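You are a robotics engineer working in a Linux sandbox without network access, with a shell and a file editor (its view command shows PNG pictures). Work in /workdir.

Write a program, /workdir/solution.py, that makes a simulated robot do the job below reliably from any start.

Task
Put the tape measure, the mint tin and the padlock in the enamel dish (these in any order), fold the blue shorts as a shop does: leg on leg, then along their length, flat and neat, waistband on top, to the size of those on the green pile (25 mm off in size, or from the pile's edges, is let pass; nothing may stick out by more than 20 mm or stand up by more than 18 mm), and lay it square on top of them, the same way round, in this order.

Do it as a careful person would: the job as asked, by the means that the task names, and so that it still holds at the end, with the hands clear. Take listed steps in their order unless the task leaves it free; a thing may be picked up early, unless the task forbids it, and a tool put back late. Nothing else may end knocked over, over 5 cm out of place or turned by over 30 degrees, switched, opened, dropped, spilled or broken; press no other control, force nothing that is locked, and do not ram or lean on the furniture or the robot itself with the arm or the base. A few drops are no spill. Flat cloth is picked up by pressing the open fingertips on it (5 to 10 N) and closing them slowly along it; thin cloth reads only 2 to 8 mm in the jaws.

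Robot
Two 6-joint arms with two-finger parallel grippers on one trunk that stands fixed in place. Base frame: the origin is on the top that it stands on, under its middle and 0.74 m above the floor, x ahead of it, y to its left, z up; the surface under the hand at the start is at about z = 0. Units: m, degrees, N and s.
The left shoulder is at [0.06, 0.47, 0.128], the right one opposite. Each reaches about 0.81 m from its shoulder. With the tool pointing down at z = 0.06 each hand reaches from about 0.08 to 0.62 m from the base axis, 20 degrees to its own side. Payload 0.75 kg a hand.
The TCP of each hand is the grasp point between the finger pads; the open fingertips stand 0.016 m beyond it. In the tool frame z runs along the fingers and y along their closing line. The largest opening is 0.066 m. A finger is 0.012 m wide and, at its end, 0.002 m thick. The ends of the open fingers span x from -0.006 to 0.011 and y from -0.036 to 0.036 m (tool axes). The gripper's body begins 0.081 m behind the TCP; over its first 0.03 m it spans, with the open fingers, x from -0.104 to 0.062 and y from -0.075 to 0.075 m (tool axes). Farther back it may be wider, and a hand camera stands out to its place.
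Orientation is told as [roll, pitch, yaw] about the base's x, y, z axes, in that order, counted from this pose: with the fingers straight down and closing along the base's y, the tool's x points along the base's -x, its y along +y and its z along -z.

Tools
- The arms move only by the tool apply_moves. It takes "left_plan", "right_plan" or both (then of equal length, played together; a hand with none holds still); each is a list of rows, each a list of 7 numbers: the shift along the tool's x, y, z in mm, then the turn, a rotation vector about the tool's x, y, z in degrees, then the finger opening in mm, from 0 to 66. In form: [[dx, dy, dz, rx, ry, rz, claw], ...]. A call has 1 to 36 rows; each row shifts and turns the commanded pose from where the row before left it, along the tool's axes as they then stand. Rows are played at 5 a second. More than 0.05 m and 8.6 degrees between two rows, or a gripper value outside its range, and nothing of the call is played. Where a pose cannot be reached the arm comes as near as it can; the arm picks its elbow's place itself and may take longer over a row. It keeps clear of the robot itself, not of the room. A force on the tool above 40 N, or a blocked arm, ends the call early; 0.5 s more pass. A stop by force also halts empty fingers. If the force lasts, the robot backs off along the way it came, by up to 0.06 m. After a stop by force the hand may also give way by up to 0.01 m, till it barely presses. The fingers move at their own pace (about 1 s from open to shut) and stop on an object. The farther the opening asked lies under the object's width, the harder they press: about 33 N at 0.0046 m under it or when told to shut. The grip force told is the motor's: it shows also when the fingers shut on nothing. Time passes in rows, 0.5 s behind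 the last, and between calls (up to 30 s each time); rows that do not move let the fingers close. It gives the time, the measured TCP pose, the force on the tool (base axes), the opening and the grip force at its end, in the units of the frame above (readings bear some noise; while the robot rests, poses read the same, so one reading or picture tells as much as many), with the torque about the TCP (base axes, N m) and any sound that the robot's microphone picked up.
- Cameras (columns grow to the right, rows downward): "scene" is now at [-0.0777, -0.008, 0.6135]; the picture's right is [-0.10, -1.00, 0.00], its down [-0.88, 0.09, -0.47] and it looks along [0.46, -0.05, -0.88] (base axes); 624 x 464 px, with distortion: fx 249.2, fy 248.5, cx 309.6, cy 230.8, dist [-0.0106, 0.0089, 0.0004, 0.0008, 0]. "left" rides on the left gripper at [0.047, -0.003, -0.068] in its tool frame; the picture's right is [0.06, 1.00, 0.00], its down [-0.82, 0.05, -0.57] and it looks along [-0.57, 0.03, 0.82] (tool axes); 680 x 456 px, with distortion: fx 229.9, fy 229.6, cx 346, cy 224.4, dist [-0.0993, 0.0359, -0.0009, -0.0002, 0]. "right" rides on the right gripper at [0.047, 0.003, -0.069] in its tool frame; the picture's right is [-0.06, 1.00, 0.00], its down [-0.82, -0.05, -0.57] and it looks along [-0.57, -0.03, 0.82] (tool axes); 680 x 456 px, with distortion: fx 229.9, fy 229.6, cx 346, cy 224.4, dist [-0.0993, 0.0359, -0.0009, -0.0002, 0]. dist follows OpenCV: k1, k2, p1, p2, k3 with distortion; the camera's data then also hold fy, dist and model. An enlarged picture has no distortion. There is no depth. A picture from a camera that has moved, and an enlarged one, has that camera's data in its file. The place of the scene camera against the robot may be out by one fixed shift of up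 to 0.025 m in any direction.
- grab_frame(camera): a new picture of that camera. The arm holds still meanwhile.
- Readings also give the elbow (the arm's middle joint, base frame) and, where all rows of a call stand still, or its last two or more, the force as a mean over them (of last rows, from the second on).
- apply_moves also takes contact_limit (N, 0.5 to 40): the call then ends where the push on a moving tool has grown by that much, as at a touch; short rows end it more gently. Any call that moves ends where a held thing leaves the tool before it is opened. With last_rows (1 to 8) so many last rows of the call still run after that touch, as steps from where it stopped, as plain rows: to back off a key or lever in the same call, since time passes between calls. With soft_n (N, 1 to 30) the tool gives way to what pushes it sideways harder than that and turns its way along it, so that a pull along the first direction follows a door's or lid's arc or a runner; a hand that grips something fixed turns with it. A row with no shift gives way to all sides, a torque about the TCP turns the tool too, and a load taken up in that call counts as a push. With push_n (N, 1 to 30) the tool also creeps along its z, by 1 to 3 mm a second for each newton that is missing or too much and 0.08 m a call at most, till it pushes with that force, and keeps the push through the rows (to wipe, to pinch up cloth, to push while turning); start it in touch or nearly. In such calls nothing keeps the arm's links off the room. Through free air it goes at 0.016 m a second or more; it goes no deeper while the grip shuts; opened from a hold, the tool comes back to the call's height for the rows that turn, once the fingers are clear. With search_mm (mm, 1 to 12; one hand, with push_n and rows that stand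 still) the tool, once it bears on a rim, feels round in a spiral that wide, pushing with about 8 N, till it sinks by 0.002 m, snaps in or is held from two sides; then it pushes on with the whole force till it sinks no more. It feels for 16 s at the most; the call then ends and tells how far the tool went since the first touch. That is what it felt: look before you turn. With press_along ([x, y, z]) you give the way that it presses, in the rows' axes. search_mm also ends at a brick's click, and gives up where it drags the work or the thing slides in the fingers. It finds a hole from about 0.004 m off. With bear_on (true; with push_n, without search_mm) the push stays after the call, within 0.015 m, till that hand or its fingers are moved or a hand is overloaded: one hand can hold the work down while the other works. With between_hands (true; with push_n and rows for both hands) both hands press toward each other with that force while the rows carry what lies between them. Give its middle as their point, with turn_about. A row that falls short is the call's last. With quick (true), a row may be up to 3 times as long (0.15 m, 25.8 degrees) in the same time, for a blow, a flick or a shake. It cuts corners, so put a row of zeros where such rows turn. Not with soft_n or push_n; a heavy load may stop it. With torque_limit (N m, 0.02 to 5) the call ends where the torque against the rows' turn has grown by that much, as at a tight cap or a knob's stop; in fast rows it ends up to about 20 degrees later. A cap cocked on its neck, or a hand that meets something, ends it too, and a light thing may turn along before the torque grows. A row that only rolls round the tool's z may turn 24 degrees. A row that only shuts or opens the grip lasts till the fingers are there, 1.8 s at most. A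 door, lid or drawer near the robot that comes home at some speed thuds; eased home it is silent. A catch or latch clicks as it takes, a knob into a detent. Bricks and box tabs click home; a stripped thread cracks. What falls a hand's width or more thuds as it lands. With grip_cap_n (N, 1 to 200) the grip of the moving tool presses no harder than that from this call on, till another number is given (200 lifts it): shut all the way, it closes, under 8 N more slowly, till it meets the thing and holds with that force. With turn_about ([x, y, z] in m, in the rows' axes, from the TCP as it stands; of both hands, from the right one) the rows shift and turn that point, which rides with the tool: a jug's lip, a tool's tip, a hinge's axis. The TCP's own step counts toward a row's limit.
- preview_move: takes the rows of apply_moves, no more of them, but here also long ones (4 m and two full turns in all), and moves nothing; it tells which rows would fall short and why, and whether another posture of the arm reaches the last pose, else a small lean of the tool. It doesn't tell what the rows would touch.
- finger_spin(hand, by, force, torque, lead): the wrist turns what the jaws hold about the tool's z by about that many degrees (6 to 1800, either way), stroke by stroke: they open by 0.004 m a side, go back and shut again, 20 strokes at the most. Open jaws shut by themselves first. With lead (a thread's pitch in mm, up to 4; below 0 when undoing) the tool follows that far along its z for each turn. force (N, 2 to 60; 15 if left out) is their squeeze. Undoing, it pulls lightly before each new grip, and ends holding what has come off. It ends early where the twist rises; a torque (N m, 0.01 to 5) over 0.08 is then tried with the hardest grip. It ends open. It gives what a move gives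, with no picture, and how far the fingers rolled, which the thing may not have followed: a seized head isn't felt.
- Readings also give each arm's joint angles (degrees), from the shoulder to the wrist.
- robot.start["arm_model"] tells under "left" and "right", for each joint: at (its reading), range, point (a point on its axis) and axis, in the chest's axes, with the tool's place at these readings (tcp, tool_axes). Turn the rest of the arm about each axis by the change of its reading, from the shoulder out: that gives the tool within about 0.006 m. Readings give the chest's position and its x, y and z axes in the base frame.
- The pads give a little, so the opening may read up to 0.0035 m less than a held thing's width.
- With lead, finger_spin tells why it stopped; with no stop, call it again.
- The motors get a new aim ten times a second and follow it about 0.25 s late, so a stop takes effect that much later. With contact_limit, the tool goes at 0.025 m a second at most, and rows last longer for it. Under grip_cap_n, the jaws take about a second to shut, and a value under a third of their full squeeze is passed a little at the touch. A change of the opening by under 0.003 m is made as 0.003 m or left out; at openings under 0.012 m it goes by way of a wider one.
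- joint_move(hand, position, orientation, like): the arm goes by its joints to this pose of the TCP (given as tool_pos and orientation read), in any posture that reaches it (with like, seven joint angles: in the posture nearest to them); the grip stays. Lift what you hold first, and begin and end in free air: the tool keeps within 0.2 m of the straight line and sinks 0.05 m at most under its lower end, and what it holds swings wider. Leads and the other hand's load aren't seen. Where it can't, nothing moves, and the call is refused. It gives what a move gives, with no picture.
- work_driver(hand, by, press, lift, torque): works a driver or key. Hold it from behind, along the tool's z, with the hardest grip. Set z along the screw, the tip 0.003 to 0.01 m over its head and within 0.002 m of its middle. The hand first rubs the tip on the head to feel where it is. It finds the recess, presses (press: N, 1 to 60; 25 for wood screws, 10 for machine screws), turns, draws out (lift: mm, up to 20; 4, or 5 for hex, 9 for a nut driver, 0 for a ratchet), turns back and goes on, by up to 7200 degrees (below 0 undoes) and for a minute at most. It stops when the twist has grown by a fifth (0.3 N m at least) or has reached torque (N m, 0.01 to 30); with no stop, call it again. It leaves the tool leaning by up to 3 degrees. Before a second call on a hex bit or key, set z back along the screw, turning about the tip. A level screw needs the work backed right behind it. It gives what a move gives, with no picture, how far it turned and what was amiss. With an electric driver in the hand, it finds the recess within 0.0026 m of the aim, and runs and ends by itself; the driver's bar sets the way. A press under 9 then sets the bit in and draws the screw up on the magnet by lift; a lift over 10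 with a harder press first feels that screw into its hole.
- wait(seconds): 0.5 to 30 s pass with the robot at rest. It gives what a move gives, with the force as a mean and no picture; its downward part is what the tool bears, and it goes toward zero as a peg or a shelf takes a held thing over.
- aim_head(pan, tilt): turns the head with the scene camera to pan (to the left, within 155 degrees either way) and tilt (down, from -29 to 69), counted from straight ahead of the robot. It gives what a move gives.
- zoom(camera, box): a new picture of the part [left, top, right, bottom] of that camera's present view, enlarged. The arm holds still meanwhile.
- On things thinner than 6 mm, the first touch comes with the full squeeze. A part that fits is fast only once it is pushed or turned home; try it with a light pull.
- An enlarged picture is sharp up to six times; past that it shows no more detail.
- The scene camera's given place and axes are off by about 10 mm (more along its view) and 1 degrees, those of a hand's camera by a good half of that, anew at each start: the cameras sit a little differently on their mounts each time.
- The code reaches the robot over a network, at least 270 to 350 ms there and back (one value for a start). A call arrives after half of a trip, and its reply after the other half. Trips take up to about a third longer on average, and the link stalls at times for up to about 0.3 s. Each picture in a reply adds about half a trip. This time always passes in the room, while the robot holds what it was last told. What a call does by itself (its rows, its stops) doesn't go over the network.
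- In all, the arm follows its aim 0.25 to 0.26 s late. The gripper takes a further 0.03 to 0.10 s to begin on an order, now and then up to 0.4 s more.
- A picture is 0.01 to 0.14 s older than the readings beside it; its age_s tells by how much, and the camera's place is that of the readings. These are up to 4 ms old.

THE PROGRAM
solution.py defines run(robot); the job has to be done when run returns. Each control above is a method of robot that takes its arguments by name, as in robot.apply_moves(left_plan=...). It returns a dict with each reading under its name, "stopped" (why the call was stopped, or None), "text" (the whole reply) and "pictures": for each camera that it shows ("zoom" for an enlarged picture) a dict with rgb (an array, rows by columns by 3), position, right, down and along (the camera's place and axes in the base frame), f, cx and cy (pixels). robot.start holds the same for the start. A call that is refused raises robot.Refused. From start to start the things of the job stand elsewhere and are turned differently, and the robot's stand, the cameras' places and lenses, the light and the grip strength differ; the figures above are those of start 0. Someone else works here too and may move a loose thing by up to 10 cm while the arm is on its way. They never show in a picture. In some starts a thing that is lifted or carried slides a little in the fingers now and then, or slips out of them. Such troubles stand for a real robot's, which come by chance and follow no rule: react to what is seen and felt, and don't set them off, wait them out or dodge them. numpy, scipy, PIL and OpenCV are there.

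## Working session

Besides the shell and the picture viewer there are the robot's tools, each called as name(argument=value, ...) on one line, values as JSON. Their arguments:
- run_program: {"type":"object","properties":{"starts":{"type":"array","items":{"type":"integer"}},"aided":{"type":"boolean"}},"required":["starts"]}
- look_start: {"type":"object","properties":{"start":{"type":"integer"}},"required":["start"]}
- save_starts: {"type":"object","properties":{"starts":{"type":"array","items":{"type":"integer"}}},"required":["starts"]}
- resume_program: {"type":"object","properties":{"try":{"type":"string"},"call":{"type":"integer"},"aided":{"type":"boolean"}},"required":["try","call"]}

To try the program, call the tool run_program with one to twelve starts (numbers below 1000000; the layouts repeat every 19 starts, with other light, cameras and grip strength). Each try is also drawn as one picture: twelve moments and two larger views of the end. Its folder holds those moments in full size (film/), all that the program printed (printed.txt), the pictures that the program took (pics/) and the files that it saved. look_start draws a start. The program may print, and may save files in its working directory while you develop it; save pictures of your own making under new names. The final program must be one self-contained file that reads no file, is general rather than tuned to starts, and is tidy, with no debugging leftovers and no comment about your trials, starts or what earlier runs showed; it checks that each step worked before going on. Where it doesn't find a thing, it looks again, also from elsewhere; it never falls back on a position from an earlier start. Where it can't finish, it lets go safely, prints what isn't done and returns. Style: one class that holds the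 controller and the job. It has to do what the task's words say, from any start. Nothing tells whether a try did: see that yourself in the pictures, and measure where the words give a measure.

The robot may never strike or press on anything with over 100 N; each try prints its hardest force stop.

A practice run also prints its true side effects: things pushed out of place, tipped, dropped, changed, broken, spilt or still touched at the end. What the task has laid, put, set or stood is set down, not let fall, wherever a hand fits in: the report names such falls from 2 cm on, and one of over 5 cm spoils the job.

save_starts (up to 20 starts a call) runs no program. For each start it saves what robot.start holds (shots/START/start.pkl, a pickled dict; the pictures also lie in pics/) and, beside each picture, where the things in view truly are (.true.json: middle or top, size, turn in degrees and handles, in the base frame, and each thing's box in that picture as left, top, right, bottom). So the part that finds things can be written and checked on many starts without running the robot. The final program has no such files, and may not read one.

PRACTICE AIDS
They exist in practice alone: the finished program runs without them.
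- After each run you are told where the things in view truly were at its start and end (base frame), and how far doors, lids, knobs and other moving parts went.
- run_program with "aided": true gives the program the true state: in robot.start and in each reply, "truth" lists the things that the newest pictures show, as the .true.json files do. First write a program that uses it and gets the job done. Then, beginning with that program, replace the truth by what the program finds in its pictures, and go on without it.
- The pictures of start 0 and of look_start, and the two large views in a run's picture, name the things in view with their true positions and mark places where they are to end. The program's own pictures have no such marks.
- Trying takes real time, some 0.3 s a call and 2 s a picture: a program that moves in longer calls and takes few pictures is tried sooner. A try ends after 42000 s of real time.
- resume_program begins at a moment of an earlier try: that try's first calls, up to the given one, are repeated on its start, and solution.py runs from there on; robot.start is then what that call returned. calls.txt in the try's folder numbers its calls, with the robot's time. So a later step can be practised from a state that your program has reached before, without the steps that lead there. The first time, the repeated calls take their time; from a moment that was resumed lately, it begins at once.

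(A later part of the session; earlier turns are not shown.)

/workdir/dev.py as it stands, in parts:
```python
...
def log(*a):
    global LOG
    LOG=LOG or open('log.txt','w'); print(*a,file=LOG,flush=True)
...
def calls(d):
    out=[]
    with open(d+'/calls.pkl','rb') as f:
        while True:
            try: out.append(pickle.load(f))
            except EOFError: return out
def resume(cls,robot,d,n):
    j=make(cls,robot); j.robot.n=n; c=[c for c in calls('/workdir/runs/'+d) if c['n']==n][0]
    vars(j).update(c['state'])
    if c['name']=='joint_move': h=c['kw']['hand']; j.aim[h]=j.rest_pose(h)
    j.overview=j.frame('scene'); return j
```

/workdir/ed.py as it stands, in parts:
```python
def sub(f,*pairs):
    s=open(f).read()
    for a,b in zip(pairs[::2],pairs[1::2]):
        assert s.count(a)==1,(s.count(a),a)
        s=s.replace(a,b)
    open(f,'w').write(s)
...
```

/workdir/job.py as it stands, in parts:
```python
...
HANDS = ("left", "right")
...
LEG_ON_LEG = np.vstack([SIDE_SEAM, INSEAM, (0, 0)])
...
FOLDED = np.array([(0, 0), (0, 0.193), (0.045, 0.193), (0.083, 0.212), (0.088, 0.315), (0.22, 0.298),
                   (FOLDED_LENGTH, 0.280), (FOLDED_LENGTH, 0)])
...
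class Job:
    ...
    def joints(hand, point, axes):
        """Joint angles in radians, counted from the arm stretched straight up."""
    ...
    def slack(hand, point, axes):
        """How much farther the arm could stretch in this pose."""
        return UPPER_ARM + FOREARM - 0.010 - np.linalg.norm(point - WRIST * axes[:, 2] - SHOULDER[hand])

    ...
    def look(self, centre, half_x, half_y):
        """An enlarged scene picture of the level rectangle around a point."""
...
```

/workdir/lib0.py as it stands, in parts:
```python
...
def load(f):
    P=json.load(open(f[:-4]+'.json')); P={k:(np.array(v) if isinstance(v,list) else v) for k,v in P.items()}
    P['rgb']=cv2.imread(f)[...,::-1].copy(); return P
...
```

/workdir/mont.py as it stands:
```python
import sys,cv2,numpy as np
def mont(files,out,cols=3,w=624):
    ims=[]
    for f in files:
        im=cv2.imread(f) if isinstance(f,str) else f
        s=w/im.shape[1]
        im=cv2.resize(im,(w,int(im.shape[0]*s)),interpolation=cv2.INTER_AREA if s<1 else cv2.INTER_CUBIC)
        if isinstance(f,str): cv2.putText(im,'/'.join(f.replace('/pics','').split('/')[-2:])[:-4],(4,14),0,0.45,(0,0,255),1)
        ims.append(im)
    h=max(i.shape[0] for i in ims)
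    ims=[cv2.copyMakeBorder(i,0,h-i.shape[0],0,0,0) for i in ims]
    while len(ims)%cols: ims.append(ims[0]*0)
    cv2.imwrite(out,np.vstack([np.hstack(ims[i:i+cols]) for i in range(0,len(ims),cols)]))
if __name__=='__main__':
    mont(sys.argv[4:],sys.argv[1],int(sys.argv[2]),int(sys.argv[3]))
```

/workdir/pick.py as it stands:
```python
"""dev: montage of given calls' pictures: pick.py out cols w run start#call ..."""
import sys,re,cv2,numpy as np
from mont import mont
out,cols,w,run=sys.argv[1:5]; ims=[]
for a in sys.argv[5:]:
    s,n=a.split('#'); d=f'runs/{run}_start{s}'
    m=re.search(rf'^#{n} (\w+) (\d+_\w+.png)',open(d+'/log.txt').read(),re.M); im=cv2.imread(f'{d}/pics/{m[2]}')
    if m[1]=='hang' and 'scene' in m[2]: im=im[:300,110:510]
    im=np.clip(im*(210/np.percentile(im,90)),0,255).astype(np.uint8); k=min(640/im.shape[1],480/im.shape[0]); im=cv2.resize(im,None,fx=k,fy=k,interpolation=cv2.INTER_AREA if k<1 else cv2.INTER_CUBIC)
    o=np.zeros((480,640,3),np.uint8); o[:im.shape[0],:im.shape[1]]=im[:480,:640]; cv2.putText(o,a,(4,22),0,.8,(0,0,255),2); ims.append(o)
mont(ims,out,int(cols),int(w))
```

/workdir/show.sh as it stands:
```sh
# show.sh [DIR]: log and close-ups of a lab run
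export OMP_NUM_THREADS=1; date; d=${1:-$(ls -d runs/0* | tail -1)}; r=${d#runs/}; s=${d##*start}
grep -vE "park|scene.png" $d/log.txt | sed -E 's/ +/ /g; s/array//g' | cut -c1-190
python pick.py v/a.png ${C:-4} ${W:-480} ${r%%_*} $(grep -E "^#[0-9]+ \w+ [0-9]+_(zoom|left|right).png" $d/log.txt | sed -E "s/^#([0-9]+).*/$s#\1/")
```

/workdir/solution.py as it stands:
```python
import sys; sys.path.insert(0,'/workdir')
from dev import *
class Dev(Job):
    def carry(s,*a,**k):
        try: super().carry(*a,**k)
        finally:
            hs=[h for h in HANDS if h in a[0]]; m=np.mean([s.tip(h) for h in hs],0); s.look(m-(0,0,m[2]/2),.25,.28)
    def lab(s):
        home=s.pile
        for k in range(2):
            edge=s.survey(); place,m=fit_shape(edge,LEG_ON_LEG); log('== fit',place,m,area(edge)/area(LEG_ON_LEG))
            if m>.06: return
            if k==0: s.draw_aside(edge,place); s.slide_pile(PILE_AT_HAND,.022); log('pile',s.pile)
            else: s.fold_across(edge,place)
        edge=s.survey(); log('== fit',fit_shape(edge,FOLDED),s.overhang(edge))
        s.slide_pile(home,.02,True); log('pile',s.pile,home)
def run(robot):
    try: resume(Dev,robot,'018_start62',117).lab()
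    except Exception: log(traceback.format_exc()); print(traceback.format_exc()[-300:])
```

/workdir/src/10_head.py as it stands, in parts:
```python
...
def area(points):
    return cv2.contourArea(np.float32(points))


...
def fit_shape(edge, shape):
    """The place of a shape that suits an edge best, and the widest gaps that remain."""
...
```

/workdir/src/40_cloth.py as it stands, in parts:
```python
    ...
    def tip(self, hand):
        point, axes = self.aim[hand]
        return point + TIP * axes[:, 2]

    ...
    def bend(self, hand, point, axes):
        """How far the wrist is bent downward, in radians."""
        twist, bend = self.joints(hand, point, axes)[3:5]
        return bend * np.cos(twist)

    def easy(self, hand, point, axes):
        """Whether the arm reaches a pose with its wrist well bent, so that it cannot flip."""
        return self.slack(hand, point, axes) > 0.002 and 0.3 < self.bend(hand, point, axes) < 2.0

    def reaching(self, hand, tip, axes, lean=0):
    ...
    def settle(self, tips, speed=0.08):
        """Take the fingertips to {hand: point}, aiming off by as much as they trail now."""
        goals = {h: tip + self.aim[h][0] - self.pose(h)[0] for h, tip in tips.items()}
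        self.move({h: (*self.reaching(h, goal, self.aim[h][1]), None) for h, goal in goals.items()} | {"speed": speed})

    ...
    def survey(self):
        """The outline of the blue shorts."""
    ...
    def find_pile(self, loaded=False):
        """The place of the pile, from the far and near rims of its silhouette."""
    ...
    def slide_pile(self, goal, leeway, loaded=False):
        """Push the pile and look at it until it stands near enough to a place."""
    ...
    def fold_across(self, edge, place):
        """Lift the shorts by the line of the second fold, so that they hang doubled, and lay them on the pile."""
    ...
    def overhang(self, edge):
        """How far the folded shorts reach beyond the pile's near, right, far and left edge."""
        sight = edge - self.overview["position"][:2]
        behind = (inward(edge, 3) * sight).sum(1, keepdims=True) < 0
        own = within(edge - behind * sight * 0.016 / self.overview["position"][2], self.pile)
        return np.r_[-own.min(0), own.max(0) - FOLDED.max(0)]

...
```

```bash
cd /workdir && cat src/30_things.py; cat runs/027_start62/log.txt | tail -40
```

```text
    # ---- The small things ----

    @staticmethod
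    def fit_box(pic, outline, size, radius, floor=0.0):
        """Middle, turn and misfit of the lying rounded box whose silhouette has this outline."""
        angles = np.arange(0, 360, 7.5)
        ways = heading(angles).T
        reach = np.minimum(*[(on_plane(pic, outline, floor + z) @ ways.T).max(0)
                             for z in (0.002, size[2] - 0.001)])
        fits = []
        for yaw in range(0, 180, 2):
            model = np.abs(heading(angles - yaw)).T @ (np.array(size[:2]) / 2 - radius) + radius
            middle = 2 * (reach - model) @ ways / len(ways)
            rest = reach - model - ways @ middle
            fits.append((np.hypot(rest.std(), 0.5 * rest.mean()), yaw, middle))
        misfit, yaw, middle = min(fits, key=lambda fit: fit[0])
        return middle, yaw, misfit

    @staticmethod
    def shackle_turn(pic, middle, yaw):
        """The padlock's turn, such that its shackle points a quarter turn further on."""
        patch = [(a, b) for a in np.linspace(-0.012, 0.012, 13) for b in np.linspace(0.026, 0.042, 9)]
        colour = pic["rgb"].max(2) - pic["rgb"].min(2)
        detail = ndimage.gaussian_gradient_magnitude(pic["rgb"][..., 1], 1.0)
        detail[ndimage.maximum_filter(colour, 7) > 0.25] = 0

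        def steel(turn):
            pixels = project(pic, [at(p, 0.008) for p in middle + turned(patch, turn)])
            return np.median(ndimage.map_coordinates(detail, pixels.T[::-1], order=1))

        return max((yaw + quarter for quarter in range(0, 360, 90)), key=steel)

    @staticmethod
    def inset(points, dish):
        """How far inside the dish's rim these points lie."""
        return (np.array(DISH_SIZE[:2]) / 2 - np.abs(turned(points - dish[0], -dish[1]))).min(-1)

    def boxes(self, pic, name, dish):
        """Matches for a thing outside the dish, the best first."""
        colour, size, radius = LOOKS[name]
        mask = colour_mask(pic["rgb"], colour)
        fits = []
        for outline in outlines(mask)[:30]:
            middle, yaw, misfit = self.fit_box(pic, outline, size, radius)
            inside = cv2.fillPoly(np.zeros_like(mask), [cv2.convexHull(outline)], 1) > 0
            labelled = mask[inside].mean() < 0.84
            if (0 < middle[0] < self.far_edge and abs(middle[1]) < 0.6 and misfit < 0.2 * size[0]
                    and (colour != "yellow" or labelled == (name == "tape measure"))
                    and (dish is None or self.inset(middle, dish) < 0.014)):
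                fits.append((middle, yaw, misfit / size[0]))
        return sorted(fits, key=lambda fit: fit[2])

    def locate(self, name, dish=None):
        """Search the table for a thing and measure its middle and turn in a close picture."""
        for attempt, (side, tolerance) in enumerate([(-0.28, 0.06), (-0.28, 0.2), (0.2, 0.2)]):
            if attempt == 1:
                self.step("right", (0.20, -0.58, 0.36))
            for rough, _, _ in self.boxes(self.look((0.38, side, 0), 0.30, 0.32), name, dish)[:2]:
                pic = self.look(at(rough, 0), 0.12, 0.12)
                for middle, yaw, misfit in self.boxes(pic, name, dish)[:1]:
                    if misfit < tolerance:
                        return middle, self.shackle_turn(pic, middle, yaw) if name == "padlock" else yaw
        for point in [(0.50, -0.35, 0.18), (0.50, -0.15, 0.18), (0.32, -0.18, 0.18), (0.34, -0.47, 0.18)]:
            self.step("right", point, self.natural("right", point, 5))
            pic = self.frame("right")
            for middle, yaw, _ in self.boxes(pic, name, dish)[:1]:
                return middle, self.shackle_turn(pic, middle, yaw) if name == "padlock" else yaw
        raise Unfinished(f"the {name} was not found")

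    def inspect_dish(self, last_yaw):
        """The dish's middle and turn, and the area that each colour covers in it."""
        middle, yaw = self.locate("dish")
        dish = middle, last_yaw + wrap(yaw - last_yaw, 180)
        pic = self.look(at(middle, 0), 0.12, 0.12)
        covered = {}
        for colour in ("yellow", "mint"):
            shapes = [on_plane(pic, outline, 0.015) for outline in outlines(colour_mask(pic["rgb"], colour))]
            covered[colour] = sum(area(s) for s in shapes if self.inset(s.mean(0), dish) > 0.014)
        return dish, covered

    def still_below(self, name, middle):
        """Whether the right hand's camera sees the thing where it was measured."""
        pic = self.frame("right")
        colour, size, radius = LOOKS[name]
        places = [self.fit_box(pic, outline, size, radius)[0]
                  for outline in outlines(colour_mask(pic["rgb"], colour))[:3]]
        return any(np.linalg.norm(place - middle) < 0.025 for place in places)

    def settle(self, hand, point):
        """Take out the sideways error that the joints' friction leaves; gives the shift."""
        shift = at(point - self.pose(hand)[0], 0)
        self.step(hand, self.aim[hand][0] + shift)
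        return at(self.aim[hand][0] - point, 0)

    def plan_grip(self, name, middle, yaw, dish, slot, slot_yaw):
        """The tool's axes for taking a thing and for setting it down."""
        out, slot_out = self.outward("right", middle), self.outward("right", slot)
        choices = []
        for extra in range(0, 360, 90 if name == "tape measure" else 180):
            take = out + wrap(yaw + 90 + extra - out)
            lean = self.lean_to_reach("right", at(middle, 0.055), take, 20)
            if lean is None:
                continue
            fingers = middle + np.outer([-0.036, 0.036], heading(take + 90))
            cost = 1e4 * max(0, 0.012 + self.inset(fingers, dish).max()) + 10 * abs(lean[1])
            for flip in [extra] if name == "padlock" else [0, 180]:
                put = slot_out + wrap(slot_yaw + 90 + flip - slot_out)
                choices.append((cost + max(abs(take - out), abs(put - slot_out)), take, put, *lean))
        if not choices:
            raise Unfinished(f"the {name} is out of reach")
        return min(choices)[1:]

    def carry_to_dish(self, name, middle, yaw, dish):
        """One try at moving a thing to its place in the dish."""
        hand = "right"
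        along, across, slot_yaw = SLOTS[name]
        slot = dish[0] + turned((along, across), dish[1])
        take, put, pitch, roll = self.plan_grip(name, middle, yaw, dish, slot, dish[1] + slot_yaw)
        opening = min(66, 1000 * LOOKS[name][1][0] + 22)
        grip = TIP + 0.003 + opening / 2000 * abs(np.sin(np.radians(roll)))
        high = grip + 0.040
        out = self.outward(hand, middle)
        nearer = -heading(out) * np.clip(0.05 - self.slack(hand, at(middle, 0.055), self.pitched(take, pitch, roll)), 0, 1)
        self.move({hand: (at(middle + 1.5 * nearer, 0.14), self.pitched((out + take) / 2, 0), opening)},
                  {hand: (at(middle + 0.5 * nearer, 0.10), self.pitched(take, pitch, roll), None)},
                  {hand: (at(middle, 0.055), None, None)})
        shift = self.settle(hand, at(middle, 0))
        if not self.still_below(name, middle):
            return
        if not self.step(hand, at(middle, grip) + shift, speed=0.06) or self.pose(hand)[0][2] > grip + 0.011:
            return
        self.step(hand, claw=0, rows=4)
        if self.width(hand) < 0.012:
            self.step(hand, claw=opening)
            return
        carried = self.move({hand: (at(middle + 0.1 * nearer, high + 0.012), None, None), "speed": 0.1},
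                            {hand: (at((middle + slot) / 2, high + 0.004), self.pitched((take + put) / 2, pitch), None)},
                            {hand: (at(slot, high), self.pitched(put, pitch), None), "speed": 0.12})
        if carried:
            shift = self.settle(hand, at(slot, 0))
            if self.width(hand) > 0.012:
                self.step(hand, at(slot, grip + DISH_FLOOR - 0.001) + shift, speed=0.06)
        self.step(hand, claw=1000 * self.width(hand) + 8, rows=2)

    def fill_dish(self):
        """Move each thing, again if need be, until it shows in the dish."""
        dish, covered = self.inspect_dish(0)
        for name in SLOTS:
            colour, size, _ = LOOKS[name]
            enough = covered[colour] + 0.6 * size[0] * size[1]
            for _ in range(6):
                self.carry_to_dish(name, *self.locate(name, dish), dish)
                self.park("right")
                dish, covered = self.inspect_dish(dish[1])
                if covered[colour] > enough:
                    break
            else:
                raise Unfinished(f"the {name} could not be put in the dish")
        self.dish = dish

#125 236.2|235 settle r p=[ 0.386 -0.17   0.032] e=[ -6.  -1. -12.] F=[-0.2, 0.9, -0.9] w=4.7 
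#126 237.5|268 release r p=[ 0.387 -0.172  0.032] e=[ -5.  -3. -12.] F=[-0.1, -0.4, -0.2] w=16.4 
#127 239.0|298 settle r p=[ 0.389 -0.208  0.031] e=[ -3.  -2. -12.] F=[2.3, 2.0, -0.8] w=16.4 
#128 240.6|303 park r p=[ 0.387 -0.21   0.111] e=[ -4.  -3. -19.] F=[-0.1, -0.8, -2.4] w=16.4 
#130 find_pile 164_zoom.png ([[0.567, 0.017, 0.03], [0.58, 0.117, 0.004], [0.129, -0.022, 0.01], [0.161, 0.012, 0.017]], [0.137, -0.165, 0.021], 0.46, 0.044)
#131 249.0|334 push_pile l p=[0.324 0.779 0.02 ] e=[-3.  0. -2.] F=[1.1, 1.5, 1.2] w=66.0 
#132 253.7|368 push_pile l p=[0.391 0.51  0.04 ] e=[-5. -3. -5.] F=[-3.0, -1.3, 0.2] w=66.0 
#133 255.2|374 park l p=[0.392 0.51  0.118] e=[ -4.  -3. -12.] F=[-0.1, 0.7, -2.5] w=66.0 
#135 find_pile 170_zoom.png ([[0.567, 0.017, 0.03], [0.58, 0.117, 0.004], [0.129, -0.022, 0.01], [0.161, 0.012, 0.017]], [0.137, -0.165, 0.021], 0.46, 0.044)
pile (array([0.1662, 0.1952]), -11.432370055088398)
#136 survey 171_scene.png ([[0.567, 0.017, 0.03], [0.58, 0.117, 0.004], [0.129, -0.022, 0.01], [0.161, 0.012, 0.017]], [0.137, -0.165, 0.021], 0.46, 0.044)
#137 survey 172_zoom.png ([[0.567, 0.017, 0.03], [0.58, 0.117, 0.004], [0.129, -0.022, 0.01], [0.161, 0.012, 0.017]], [0.137, -0.165, 0.021], 0.46, 0.044)
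== fit (array([ 0.1272, -0.1779]), 0.09461609001463435) 0.019389286570459803 0.9345882549360285
#138 264.0|422 pinch l p=[0.41  0.09  0.019] e=[ 1.  3. -2.] F=[-1.2, 0.9, 12.1] w=50.2 
#138 264.0|422 pinch r p=[ 0.404 -0.168  0.018] e=[-1. -2. -3.] F=[0.2, 0.9, 1.7] w=39.7 
#139 266.4|508 pinch l p=[0.412 0.081 0.021] e=[4. 7. 0.] F=[-1.9, 4.4, 8.3] w=7.7 
#139 266.4|508 pinch r p=[ 0.408 -0.156  0.02 ] e=[ 3. -3. -1.] F=[-0.8, -3.6, 10.8] w=4.0 
#140 269.6|610 carry l p=[0.332 0.085 0.355] e=[ 0. -1. -7.] F=[-4.4, 4.4, -5.5] w=3.4 
#140 269.6|610 carry r p=[ 0.331 -0.159  0.346] e=[  3.   1. -15.] F=[-0.4, 0.0, -3.0] w=3.7 
#141 carry 176_zoom.png ([[0.37, 0.125, 0.189], [0.314, 0.116, 0.201], [0.322, -0.041, 0.072], [0.264, -0.018, 0.108]], [0.293, -0.188, 0.106], 0.13, 0.36)
#142 273.6|761 carry l p=[0.202 0.452 0.356] e=[ 4. -7.  2.] F=[1.6, -0.8, 1.1] w=3.4 
#142 273.6|761 carry r p=[0.148 0.21  0.332] e=[  0.   1. -23.] F=[-0.8, -6.9, -3.9] w=4.0 
#143 carry 179_zoom.png ([[0.253, 0.488, 0.191], [0.195, 0.494, 0.202], [0.169, 0.345, 0.066], [0.114, 0.372, 0.105]], [0.114, 0.202, 0.094], 0.13, 0.361)
Traceback (most recent call last):
  File "solution.py", line 18, in run
    try: resume(Dev,robot,'018_start62',117).lab()
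         ~~~~~~~~~~~~~~~~~~~~~~~~~~~~~~~~~~~~~~~^^
  File "solution.py", line 14, in lab
    else: s.fold_across(edge,place)
          ~~~~~~~~~~~~~^^^^^^^^^^^^
  File "/workdir/job.py", line 1045, in fold_across
    self.carry(over(landing, FOLD_AT + 0.015, high + 0.03), speed=0.16)
    ~~~~~~~~~~^^^^^^^^^^^^^^^^^^^^^^^^^^^^^^^^^^^^^^^^^^^^^^^^^^^^^^^^^
  File "solution.py", line 5, in carry
    try: super().carry(*a,**k)
         ~~~~~~~~~~~~~^^^^^^^^
  File "/workdir/job.py", line 664, in carry
    raise Setback(self.reading["stopped"] or "an arm fell short")
job.Setback: an arm fell short
```

```bash
cd /workdir && export OMP_NUM_THREADS=1 && python - <<'E'
from dev import *
for c in calls('runs/027_start62'):
    if c['n'] in (142,):
        print(c['reply']['text'][:2500])
E
python - <<'E'
import re,collections
s=open('/workdir/job.py').read()
print([k for k,v in collections.Counter(re.findall(r'^    def (\w+)',s,re.M)).items() if v>1])
E
```

```text
time: 273.6
left_tool_pos: [0.202, 0.4516, 0.3564]
left_orientation: [-25.3, 0.6, -11.3]
left_contact_force: [1.6, -0.8, 1.1]
left_torque: [0.0, 0.01, 0.02]
left_grip_width: 0.0034
left_grasp_force: 24.8
left_joint angles: [-22.0, -30.6, 0.0, 97.0, 25.7, 125.8, -20.2]
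left_elbow: [-0.034, 0.4319, 0.4172]
left hand out of reach, approached as far as the arm can: row 13 (row 13: joint 5 at its end (1 is at the shoulder); short by 0.007 m and 0.0 degrees)
right_tool_pos: [0.1479, 0.21, 0.3318]
right_orientation: [64.1, 2.6, -10.4]
right_contact_force: [-0.8, -6.9, -3.9]
right_torque: [-0.14, -0.04, -0.03]
right_grip_width: 0.004
right_grasp_force: 24.7
right_joint angles: [83.2, 33.5, 0.0, 42.4, -3.2, 40.1, 96.4]
right_elbow: [0.0851, -0.256, 0.3451]
left joints allow a turn about the tool's z of: [150.0, -190.0]
right joints allow a turn about the tool's z of: [80.0, -270.0]
chest position: [-0.0002, 0.0001, 0.1279]
chest axes: [[1.0, 0.0, 0.0], [0.0, 1.0, 0.0], [0.0, 0.0, 1.0]]
head pan, tilt: [5.1, 52.0]
['settle']
```

```bash
cd /workdir && export OMP_NUM_THREADS=1
python - <<'E'
from ed import *
s=open('src/30_things.py').read().replace('def settle(','def centre_over(').replace('self.settle(','self.centre_over(')
open('src/30_things.py','w').write(s)
sub('src/40_cloth.py',
'''        """Whether the arm reaches a pose with its wrist well bent, so that it cannot flip."""
        return self.slack(hand, point, axes) > 0.002 and 0.3 < self.bend(hand, point, axes) < 2.0
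''','''        """Whether the arm reaches a pose with its wrist neither straight enough to flip nor at its stop."""
        return (self.slack(hand, point, axes) > 0.002 and self.bend(hand, point, axes) > 0.3
                and self.joints(hand, point, axes)[4] < 2.0)
''')
E
sh build.sh && cat > lab4.py <<'E'
import sys; sys.path.insert(0,'/workdir')
from dev import *
class Dev(Job):
    def carry(s,*a,**k):
        try: super().carry(*a,**k)
        finally:
            hs=[h for h in HANDS if h in a[0]]; m=np.mean([s.tip(h) for h in hs],0); s.look(m-(0,0,m[2]/2),.25,.28)
    def lab(s):
        home=[c for c in calls('/workdir/runs/018_start62') if c['n']==117][0]['state']['pile']
        edge=s.survey(); place,m=fit_shape(edge,LEG_ON_LEG); log('== fit',place,m,area(edge)/area(LEG_ON_LEG))
        s.find_pile(); log('pile',s.pile)
        s.fold_across(edge,place)
        edge=s.survey(); log('== fit',fit_shape(edge,FOLDED),s.overhang(edge))
        s.slide_pile(home,.02,True); log('pile',s.pile,home)
        edge=s.survey(); log('== fit',fit_shape(edge,FOLDED),s.overhang(edge))
def run(robot):
    try: resume(Dev,robot,'027_start62',135).lab()
    except Exception: log(traceback.format_exc()); print(traceback.format_exc()[-300:])
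E
cp lab4.py solution.py && python -c "import job" && echo ok
```

```text
ok
```

resume_program(try="027_start62", call=135, aided=true)

```text
start 62: the program ran to its end; ended at 276 s after 10 calls; force stops 0; side effects: line pairs was pushed out of place; line shorts is still touched; picture: runs/028_start62/film.png
truly, at the start (base frame, m): tape measure middle [0.393, -0.428, 0.01], turned -7.0 degrees; pocket dish top [0.26, -0.31, 0.004], turned 90.0 degrees; mint tin middle [0.418, -0.257, 0.009], turned 69.0 degrees; padlock middle [0.484, -0.143, 0.008], turned 164.0 degrees; blue shorts middle [0.337, 0.089, 0.029], its own corners (two of the hem, then the upper outer ends) [[0.417, 0.039, 0.008], [0.41, 0.156, 0.001], [0.26, 0.098, 0.002], [0.379, -0.001, 0.005]], the middle of its top edge [0.273, -0.007, 0.002], 20% lying open; folded green shorts middle [0.335, 0.604, 0.024], turned 98.0 degrees; folded green shorts middle [0.34, 0.613, 0.008], turned 95.0 degrees; enamel dish middle [0.26, -0.31, 0.013], turned 90.0 degrees
truly, at the end (base frame, m): tape measure middle [0.229, -0.283, 0.014], turned 90.0 degrees; pocket dish top [0.26, -0.31, 0.004], turned 90.0 degrees; mint tin middle [0.302, -0.308, 0.013], turned 87.0 degrees; padlock middle [0.232, -0.334, 0.012], turned 87.0 degrees; blue shorts middle [0.205, 0.241, 0.232], its own corners (two of the hem, then the upper outer ends) [[0.279, 0.412, 0.208], [0.215, 0.412, 0.209], [0.2, 0.237, 0.055], [0.153, 0.261, 0.088]], the middle of its top edge [0.151, 0.096, 0.101], 13% lying open; folded green shorts middle [0.337, 0.323, 0.024], turned 80.0 degrees; folded green shorts middle [0.343, 0.325, 0.008], turned 78.0 degrees
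^^^^^^^^^^^^^^^^^^^^^^^^^^^^^^^^^^^^^^^^^^^^^^^^^^^^^^^^
  File "solution.py", line 5, in carry
    try: super().carry(*a,**k)
         ~~~~~~~~~~~~~^^^^^^^^
  File "/workdir/job.py", line 665, in carry
    raise Setback(self.reading["stopped"] or "an arm fell short")
job.Setback: an arm fell short
```

```bash
cd /workdir && sh show.sh
```

```text
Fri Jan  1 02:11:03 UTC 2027
#138 survey 175_zoom.png ([[0.567, 0.017, 0.03], [0.58, 0.117, 0.004], [0.129, -0.022, 0.01], [0.161, 0.012, 0.017]], [0.137, -0.165, 0.021], 0.46, 0.044)
== fit (([ 0.1276, -0.1783]), 0.17815895548165495) 0.01928241209333213 0.9343427518345357
#139 find_pile 176_zoom.png ([[0.567, 0.017, 0.03], [0.58, 0.117, 0.004], [0.129, -0.022, 0.01], [0.161, 0.012, 0.017]], [0.137, -0.165, 0.021], 0.46, 0.044)
pile (([0.1663, 0.1955]), -11.407077085414029)
#140 265.1|27 pinch l p=[0.41 0.089 0.019] e=[ 2. 3. -1.] F=[-0.7, 1.5, 11.3] w=50.2 
#140 265.1|27 pinch r p=[ 0.404 -0.168 0.018] e=[-1. -2. -3.] F=[0.4, 0.0, 1.8] w=39.7 
#141 267.6|99 pinch l p=[0.412 0.08 0.021] e=[4. 7. 0.] F=[-1.2, 3.6, 8.3] w=7.7 
#141 267.6|99 pinch r p=[ 0.409 -0.156 0.02 ] e=[ 3. -3. -1.] F=[-1.6, -4.1, 11.3] w=4.0 
#142 270.7|198 carry l p=[0.333 0.084 0.355] e=[ 1. -1. -7.] F=[-3.4, 4.6, -6.0] w=3.7 
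#142 270.7|198 carry r p=[ 0.331 -0.16 0.346] e=[ 3. -0. -15.] F=[0.4, 0.0, -4.0] w=3.7 
#143 carry 180_zoom.png ([[0.364, 0.125, 0.189], [0.309, 0.113, 0.202], [0.322, -0.036, 0.073], [0.264, -0.017, 0.112]], [0.298, -0.183, 0.103], 0.13, 0.36)
#144 274.8|297 carry l p=[0.223 0.364 0.345] e=[ 39. -96. 7.] F=[-0.6, -0.7, 1.0] w=3.7 
#144 274.8|297 carry r p=[0.185 0.135 0.337] e=[ 37. -75. -18.] F=[-2.4, -5.2, -3.4] w=3.7 
#145 carry 183_zoom.png ([[0.278, 0.413, 0.208], [0.213, 0.411, 0.209], [0.195, 0.238, 0.055], [0.152, 0.262, 0.088]], [0.141, 0.098, 0.101], 0.13, 0.367)
Traceback (most recent call last):
 File "solution.py", line 17, in run
 try: resume(Dev,robot,'027_start62',135).lab()
 ~~~~~~~~~~~~~~~~~~~~~~~~~~~~~~~~~~~~~~~^^
 File "solution.py", line 12, in lab
 s.fold_across(edge,place)
 ~~~~~~~~~~~~~^^^^^^^^^^^^
 File "/workdir/job.py", line 1046, in fold_across
 self.carry(over(landing, FOLD_AT + 0.015, high + 0.03), speed=0.16)
 ~~~~~~~~~~^^^^^^^^^^^^^^^^^^^^^^^^^^^^^^^^^^^^^^^^^^^^^^^^^^^^^^^^^
 File "solution.py", line 5, in carry
 try: super().carry(*a,**k)
 ~~~~~~~~~~~~~^^^^^^^^
 File "/workdir/job.py", line 665, in carry
 raise Setback(self.reading["stopped"] or "an arm fell short")
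job.Setback: an arm fell short
```

View /workdir/v/a.png

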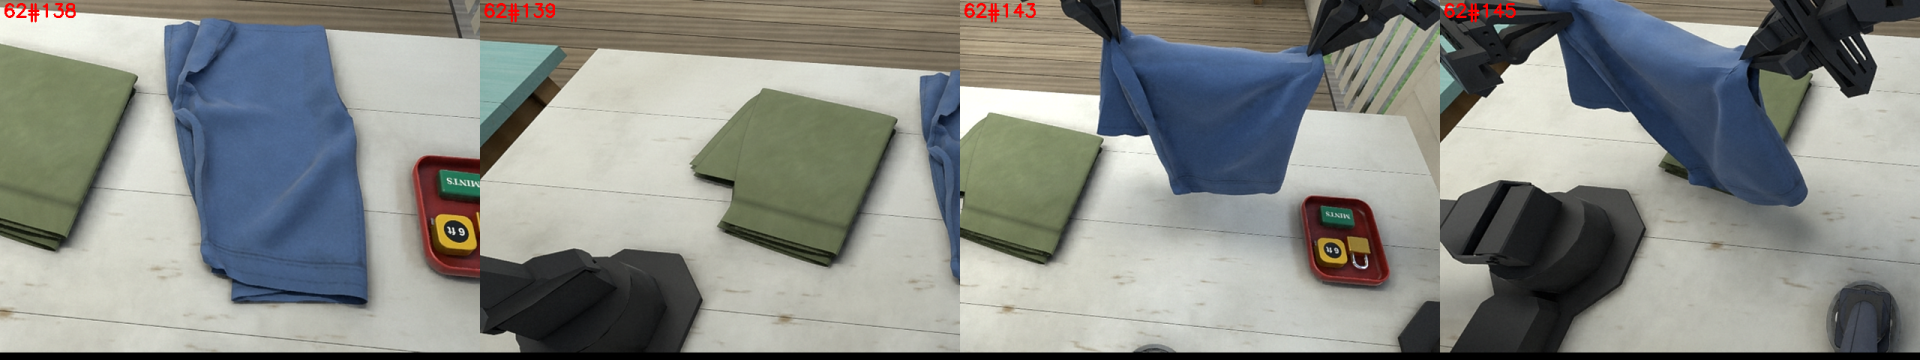

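```bash
cd /workdir && export OMP_NUM_THREADS=1 && python - <<'E'
from dev import *
for c in calls('runs/028_start62'):
    if c['n'] in (144,):
        print(c['reply']['text'][:2500]); print(c['aim'])
E
cat sim/lab.py | head -80; ls sim
```

```text
time: 274.8
left_tool_pos: [0.223, 0.3637, 0.3446]
left_orientation: [-18.7, -72.5, -12.6]
left_contact_force: [-0.6, -0.7, 1.0]
left_torque: [-0.06, 0.02, -0.06]
left_grip_width: 0.0037
left_grasp_force: 25.2
left_joint angles: [79.6, -72.4, 0.0, 137.6, -53.0, 62.0, 54.9]
left_elbow: [0.012, 0.733, 0.2761]
left hand out of reach, approached as far as the arm can: row 12 (row 12: the arm can't take that pose from this posture; short by 0.024 m and 6.0 degrees)
right_tool_pos: [0.1851, 0.1349, 0.3366]
right_orientation: [55.9, 1.6, -8.6]
right_contact_force: [-2.4, -5.2, -3.4]
right_torque: [-0.15, 0.01, 0.02]
right_grip_width: 0.0037
right_grasp_force: 25.2
right_joint angles: [76.8, 20.1, 0.0, 58.5, 6.6, 45.8, 84.1]
right_elbow: [0.0958, -0.3147, 0.3889]
left joints allow a turn about the tool's z of: [240.0, -120.0]
right joints allow a turn about the tool's z of: [90.0, -260.0]
chest position: [-0.0002, 0.0001, 0.1279]
chest axes: [[1.0, 0.0, 0.0], [0.0, 1.0, 0.0], [0.0, 0.0, 1.0]]
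head pan, tilt: [5.1, 52.0]
{'left': (array([0.1837, 0.4601, 0.3378]), array([[ 0.1633,  0.526 ,  0.8347],
       [ 0.0429,  0.8415, -0.5386],
       [-0.9856,  0.1238,  0.1149]])), 'right': (array([0.1483, 0.2099, 0.3546]), array([[-0.9825,  0.1126,  0.148 ],
       [ 0.1801,  0.3777,  0.9082],
       [ 0.0463,  0.919 , -0.3914]]))}
"""crash test of a lab program: lab.py MODULE [layout] [c]"""
from fake import *
import importlib,os; os.chdir('/tmp')
m=importlib.import_module(sys.argv[1]); k=int(sys.argv[2]) if len(sys.argv)>2 else 5
r=Fake(k,k,soft=.3,sub=5,c=float(sys.argv[3]) if len(sys.argv)>3 else .011); r.truth={}; r.n=0; j=r.job(m.Dev); r.c.flat((.112,.1),-3)
r.c.x[:,2]+=[max(0,r.ground(p)) for p in r.c.x[:,:2]]
sv=j.survey
def survey(): r.snap('',.25,1.); return sv()
j.survey=survey
try: j.lab()
finally: print(r.t,r.notes); mont(r.film,'/workdir/v/a.png',4,400)
cloth.py
e1.py
e2.py
e3.py
f1.py
f2.py
fake.py
g1.py
g2.py
heaps
jit.py
lab.py
packet.npy
s2_0.npy
s2_1.npy
s2_2.npy
s2_3.npy
s3_0.npy
s3_1.npy
s3_2.npy
s3_3.npy
s4_0.npy
s4_1.npy
s4_2.npy
s4_3.npy
s6_0.npy
s6_1.npy
s6_2.npy
s6_3.npy
smoke.py
t1.py
t2.py
t3.py
t4.py
t5.py
t6.py
t7.py
t8.py
u1.py
```

```bash
cd /workdir && cat sim/fake.py; cat sim/f1.py; python -c "
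import json; L=json.load(open('layouts.json')); print(type(L)); 
for k in (L if isinstance(L,list) else L.items()): print(k)"
```

```text
"""Stand-in robot over the local cloth model."""
import sys,json; sys.path[:0]=['/workdir','/workdir/sim']
from cloth import *
import cloth as CL
from job import *
from mont import mont
cv2.setNumThreads(1)
LAY={int(k):v for k,v in json.load(open('/workdir/layouts.json')).items() if v['pile']}
CAM=json.load(open('/workdir/runs/007_start9/pics/019_scene.json'))
def boxmesh(p,R,lo,hi):
    V,T=prism([(lo[0],lo[1]),(hi[0],lo[1]),(hi[0],hi[1]),(lo[0],hi[1])],lo[2],hi[2]); return p+V@R.T,np.r_[T,[[4,5,6],[4,6,7]]],(45,45,50)
def rod(a,b,r):
    z=unit(b-a); x=unit(np.cross(z,[.01,.02,1])); return boxmesh(a,np.c_[x,np.cross(z,x),z],(-r,-r,0),(r,r,distance(a,b)))
BODY=np.array([(x,y,-.081) for x in np.linspace(-.104,.062,6) for y in np.linspace(-.075,.075,5) if abs(y)<.04 or abs(x)<.04])
class Fake:
    class Refused(Exception): pass
    def __init__(s,layout,seed=0,**kw):
        s.rng=np.random.default_rng(seed); L=LAY[layout]; s.c=Cloth(**kw); s.c.scene(L['far'] or .605,tuple(L['pile']),tuple(L['dish'])); s.L=L
        s.t=0; s.notes=[]; s.claw={h:66. for h in HANDS}; s.layers={h:0 for h in HANDS}; s.uv={}; s.ids={}; s.film=[]; s.slip=None; s.noise=.002
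        j=Job.__new__(Job); s.P={h:j.rest_pose(h)[:2] for h in HANDS}; s.start=s.reply(); s.off={h:s.rng.normal(0,s.noise,3)*(1,1,0) for h in HANDS}
    def job(s,cls=Job):
        j=cls(s); j.overview=j.frame('scene'); j.far_edge=s.c.far; d=s.c.dish; j.dish=(np.array(d[:2]),d[2]+90); p=s.c.pile
        j.pile=(p[:2]-turned((.139,.155),p[2]),p[2]); return j
    def note(s,m):
        if not any(n.split(' ',1)[1]==m and s.t-float(n.split()[0])<4 for n in s.notes): s.notes.append(f'{s.t:.0f} {m}')
    def reply(s,stopped=None,text=''):
        r=dict(stopped=stopped,text=text,time=s.t,pictures={})
        for h in HANDS:
            p,R=s.P[h]; r[h+'_tool_pos']=list(p); r[h+'_orientation']=list(Rot.from_matrix(R@FINGERS_DOWN).as_euler('xyz',degrees=True))
            r[h+'_grip_width']=max(s.claw[h]/1000,.0013*s.layers[h]); r[h+'_contact_force']=[0,0,0]
        return r
    def tips(s): return {h:(p+TIP*R[:,2]+s.off[h]+.002*UP,R) for h,(p,R) in s.P.items()}
    def idle(s,T):
        tips=s.tips()
        for _ in range(int(T/.02)): s.c.tick(tips)
        s.t+=T
    def ground(s,p):
        q=s.c.pile; return .032 if depth_in(placed(FOLDED-(.139,.155),(np.array(q[:2]),q[2])),p)>-.003 else .025 if Job.inset(p[:2],(np.array(s.c.dish[:2]),s.c.dish[2]+90))>0 else 0. if p[0]<s.c.far else -.7
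    def links(s,h):
        p,R=s.P[h]; q=Job.joints(h,p,R); return SHOULDER[h],SHOULDER[h]+UPPER_ARM*np.r_[np.sin(q[1])*heading(np.degrees(q[0])),np.cos(q[1])],p-WRIST*R[:,2],p-.09*R[:,2]
    def check(s):
        text=''; pts={}
        for h in HANDS:
            p,R=s.P[h]; q=np.degrees(Job.joints(h,p,R))
            if Job.slack(h,p,R)<-.011: s.note(h+' out of reach'); text='out of reach'
            if q[4]>126 or q[1]>81.2: s.note(f'{h} joint limit {"bend" if q[4]>126 else "lift"}')
            if abs(q[5])>170: s.note(h+' roll limit')
            if abs(q[3])>90 or q[4]<6: s.note(h+' WRIST FLIP')
            B=p+BODY@R.T
            if any(b[2]<s.ground(b)+.003 for b in B[B[:,2]<.04]): s.note(h+' body hits ground')
            t=p+TIP*R[:,2]
            if t[2]<s.ground(t)-.004: s.note(h+' tip hits ground')
            L=s.links(h); A=np.vstack([np.linspace(a,b,8) for a,b in zip(L,L[1:])]); pts[h]=np.r_[np.c_[A,np.full(len(A),.035)],np.c_[B,np.full(len(B),.012)],[[*t,.01]]]
            if (distance(pts[h][:,:2],0)-pts[h][:,3]).min()<.04: s.note(h+' near post')
        a,b=pts.values()
        if (distance(a[:,None,:3],b[None,:,:3])-a[:,3:]-b[:,3]).min()<.005: s.note('arms collide')
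        return text
    def grasp(s,h,opening):
        c=s.c; p,R=s.tips()[h]; d=c.x[:,:3]-p; y=unit(R[:2,1]); a=d[:,:2]@y; b=d[:,:2]@turned(y,90)
        cand=np.nonzero((abs(a)<max(.014,opening*.0004))&(abs(b)<.013)&(d[:,2]>-.012)&(c.im>0))[0]; cand=cand[np.argsort(np.hypot(a[cand],.6*b[cand]))]; groups=[]
        for i in cand:
            g=[g for g in groups if distance(c.uv[g[0]],c.uv[i])<.042 and c.layer[g[0]]==c.layer[i] and (np.sign(c.uv[g[0],0])*np.sign(c.uv[i,0])>=0)]
            if not g: groups.append([i])
            elif len(g[0])<2: g[0].append(i)
        groups=sorted(groups,key=lambda g:-c.x[g[0],2])[:10]; s.layers[h]=max(sum(c.layer[g[0]]!=.5 for g in groups),len(groups)>0)
        if groups:
            ids=s.ids[h]=np.concatenate(groups); c.grab(h,p,R,ids); s.uv[h]=sorted({(int(round(c.uv[g[0],0]*25))*4,int(round(c.uv[g[0],1]*25))*4) for g in groups})
    def apply_moves(s,left_plan=None,right_plan=None,push_n=None,press_along=(0,0,1),**kw):
        plans={h:p for h,p in zip(HANDS,(left_plan,right_plan)) if p}; text=''; s.idle(.16); opening=dict(s.claw); stopped=None
        pull=push_n and all(s.claw[h]==0 for h in plans); way={h:s.P[h][1]@press_along for h in plans}
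        if pull: pass
        elif push_n:
            for h in plans:
                p,R=s.P[h]; t=p+TIP*R[:,2]; w=R@press_along; s.P[h]=(p+w*min(.08,(t[2]-s.ground(t)-.001)/-w[2]),R)
            s.t+=1.5
        sliding=[h for h in plans if push_n and not pull and plans[h][-1][6]>8]
        for h in sliding: s.grasp(h,20); s.layers[h]=0
        for rows in zip(*plans.values()):
            A=dict(s.P)
            for r in rows:
                if np.linalg.norm(r[:3])>50 or np.linalg.norm(r[3:6])>8.6 or not 0<=r[6]<=66: raise s.Refused(str(r))
            for t in np.arange(1,11)/10:
                for h,r in zip(plans,rows): s.P[h]=(A[h][0]+A[h][1]@r[:3]*t/1000,A[h][1]@Rot.from_rotvec(np.array(r[3:6])*t,degrees=True).as_matrix())
                s.c.tick(s.tips())
                if pull:
                    c=s.c; a,b=[s.ids[h] for h in HANDS]; st=1.016+.4*((distance(c.x[a,None,:3],c.x[None,b,:3])-distance(c.uv[a,None],c.uv[None,b])).max()-.006)
                    for h in plans: A[h]=(A[h][0]+way[h]*.0028*push_n*.02*np.clip((1.016-st)/.004,-1,1),A[h][1])
            s.t+=.2; text=s.check() or text
            for h,r in zip(plans,rows):
                if r[6]<3<=s.claw[h]: s.grasp(h,opening[h])
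                if r[6]>8 and s.layers[h]: s.c.drop(h); s.layers[h]=0
                s.claw[h]=r[6]
            if len(s.c.held)==2:
                c=s.c; st=distance(c.x[c.E[:,0]],c.x[c.E[:,1]])/c.L0; k=np.sort(st)[-25]
                if k>1.10: s.note('taut')
                if k>1.25: s.note('OVERSTRETCH'); s.slip=(0,'left')
            if s.slip and s.t>s.slip[0] and s.layers[s.slip[1]] and s.P[s.slip[1]][0][2]>.06:
                s.c.drop(s.slip[1]); s.layers[s.slip[1]]=0; s.slip=None; stopped='the held thing left the tool'; break
        for h in sliding: s.c.drop(h)
        s.idle(.66); r=s.reply(stopped,text)
        if push_n and not pull:
            for h in plans: r[h+'_tool_pos']=list(s.P[h][0]+.004*UP)
        return r
    def joint_move(s,hand,position,orientation,like=None):
        s.P[hand]=(np.array(position),Rot.from_euler('xyz',orientation,degrees=True).as_matrix()@FINGERS_DOWN); s.t+=3; return s.reply()
    def shot(s,name,f,centre,size):
        s.idle(.16); ex=props(s.c)
        for h in HANDS:
            p,R=s.P[h]; L=s.links(h); ex+=[rod(a,b,.028) for a,b in zip(L,L[1:])]+[boxmesh(p,R,(-.04,-.075,-.11),(.06,.075,-.081)),boxmesh(p,R,(-.007,-.008-s.claw[h]/2000,-.081),(.009,.008+s.claw[h]/2000,.012))]
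        rgb=render(s.c,np.array(CAM['position']),np.array([CAM[k] for k in('right','down','along')]),f,centre,size,ex)
        rgb=np.clip(rgb+s.rng.normal(0,1.5,(*rgb.shape[:2],1)),0,255).astype(np.uint8); s.idle(.3); r=s.reply()
        r['pictures'][name]={k:np.array(CAM[k]) for k in('position','right','down','along')}|dict(rgb=rgb,f=f,cx=centre[0],cy=centre[1]); s.last=rgb; return r
    def grab_frame(s,camera): return s.shot(camera,CAM['f'],np.array([CAM['cx'],CAM['cy']]),(624,464))
    def zoom(s,camera,box):
        w,h=box[2]-box[0],box[3]-box[1]; k=min(624/w,464/h); return s.shot('zoom',CAM['f']*k,(np.array([CAM['cx'],CAM['cy']])-box[:2])*k,(int(w*k),int(h*k)))
    def snap(s,text='',y=.03,span=.85):
        im=view(s.c,at=(.36,y,0),span=span,size=(400,290))
        for i,t in enumerate(f'{s.t:.0f}s {text}'.split('\n')): cv2.putText(im,t,(3,13+14*i),0,.45,(255,255,255) if i==0 else (0,0,200))
        s.film.append(im)
    def heap(s,seed):
        import os; f=f'/workdir/sim/heaps/{seed}.npy'; c=s.c
        if not os.path.exists(f):
            g=np.random.default_rng(seed); keep=c.far,c.pile,c.dish; c.scene(.9,(5,5,0),(5,-5,0)); c.flat((0.1,0),0); H=Hands(c)
            p=c.x[g.integers(c.n),:2] if seed%2 else c.point(g.normal(0,.05),g.normal(.25,.04))[:2]; H.grab('a',p); H.go(.5,a=(.3,0,.75)); H.go(T=1)
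            H.go(.4,a=(*g.normal((.3,0),.03),.2)); H.drop(); H.go(T=1.5); os.makedirs('/workdir/sim/heaps',exist_ok=True); x=c.x[:,:3].copy(); x[:,:2]=turned(x[:,:2]-x[:,:2].mean(0),g.uniform(0,360)); np.save(f,x); c.scene(*keep)
        c.put(np.load(f)+at(s.L['heap'],.001))
from fake import *
from multiprocessing import Pool
import traceback,time
def run(k):
    r=Fake(k,k); j=r.job(); c=r.c
    c.flat((.12,.04),0); c.x[:,2]+=.036; r.idle(1); t0=time.time()
    try:
        e=j.survey(); j.spread(e,j.waist_corners(e,fit_shape(e,FLAT)[0])); r.snap(str(k),.2)
        for n in range(4):
            try:
                if j.advance(): r.note('done'); break
            except Setback as e: r.note(str(e)); j.let_go()
            r.snap(f'top {c.x[:,2].max():.3f}\nL{r.uv.get("left")}\nR{r.uv.get("right")}',.3)
    except Exception: traceback.print_exc()
    print(k,round(r.t),round(time.time()-t0),r.notes,flush=True)
    return (r.film+[r.film[0]*0]*5)[:5]
mont(sum(Pool(2).map(run,map(int,sys.argv[1:]),1),[]),'/workdir/v/a.png',5,360)
<class 'dict'>
('0', {'pile': [0.416, 0.495, 17.0], 'dish': [0.31, -0.36, 90.0], 'heap': [0.348, 0.095], 'far': None})
('1', {'pile': [0.35, 0.453, 18.0], 'dish': [0.327, -0.295, -171.0], 'heap': [0.358, 0.049], 'far': 0.604})
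('2', {'pile': [0.366, 0.449, 11.0], 'dish': [0.26, -0.31, 90.0], 'heap': [0.354, 0.136], 'far': 0.602})
('3', {'pile': [0.343, 0.541, 12.0], 'dish': [0.26, -0.31, 90.0], 'heap': [0.367, 0.13], 'far': None})
('4', {'pile': [0.396, 0.553, -13.0], 'dish': [0.31, -0.31, 90.0], 'heap': [0.412, 0.06], 'far': 0.652})
('5', {'pile': [0.335, 0.604, 8.0], 'dish': [0.26, -0.31, 90.0], 'heap': [0.337, 0.089], 'far': None})
('6', {'pile': [0.372, 0.485, 7.0], 'dish': [0.31, -0.36, 90.0], 'heap': [0.378, 0.015], 'far': None})
('7', {'pile': [0.347, 0.385, 7.0], 'dish': [0.38, -0.334, -29.0], 'heap': [0.337, 0.067], 'far': 0.654})
('8', {'pile': None, 'dish': [0.26, -0.31, 90.0], 'heap': [0.299, 0.111], 'far': None})
('9', {'pile': [0.361, 0.594, -2.0], 'dish': [0.361, -0.381, 11.0], 'heap': [0.312, 0.116], 'far': 0.608})
('10', {'pile': [0.362, 0.445, -20.0], 'dish': [0.392, -0.389, 81.0], 'heap': [0.404, 0.053], 'far': 0.656})
('11', {'pile': [0.355, 0.506, 3.0], 'dish': [0.31, -0.36, 90.0], 'heap': [0.385, 0.028], 'far': 0.658})
('12', {'pile': [0.34, 0.474, 20.0], 'dish': [0.334, -0.347, -180.0], 'heap': [0.279, 0.11], 'far': None})
('13', {'pile': [0.335, 0.487, 18.0], 'dish': [0.26, -0.36, 90.0], 'heap': [0.337, 0.065], 'far': 0.6})
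('14', {'pile': [0.36, 0.544, 2.0], 'dish': [0.26, -0.31, 90.0], 'heap': [0.225, 0.079], 'far': 0.606})
('15', {'pile': [0.334, 0.439, 12.0], 'dish': [0.31, -0.31, 90.0], 'heap': [0.324, 0.136], 'far': 0.652})
('16', {'pile': [0.344, 0.532, -3.0], 'dish': [0.26, -0.31, 90.0], 'heap': [0.282, 0.111], 'far': 0.602})
('17', {'pile': [0.331, 0.466, 11.0], 'dish': [0.31, -0.36, 90.0], 'heap': [0.386, 0.064], 'far': None})
('18', {'pile': [0.328, 0.453, 13.0], 'dish': [0.31, -0.36, 90.0], 'heap': [0.289, 0.009], 'far': 0.656})
```

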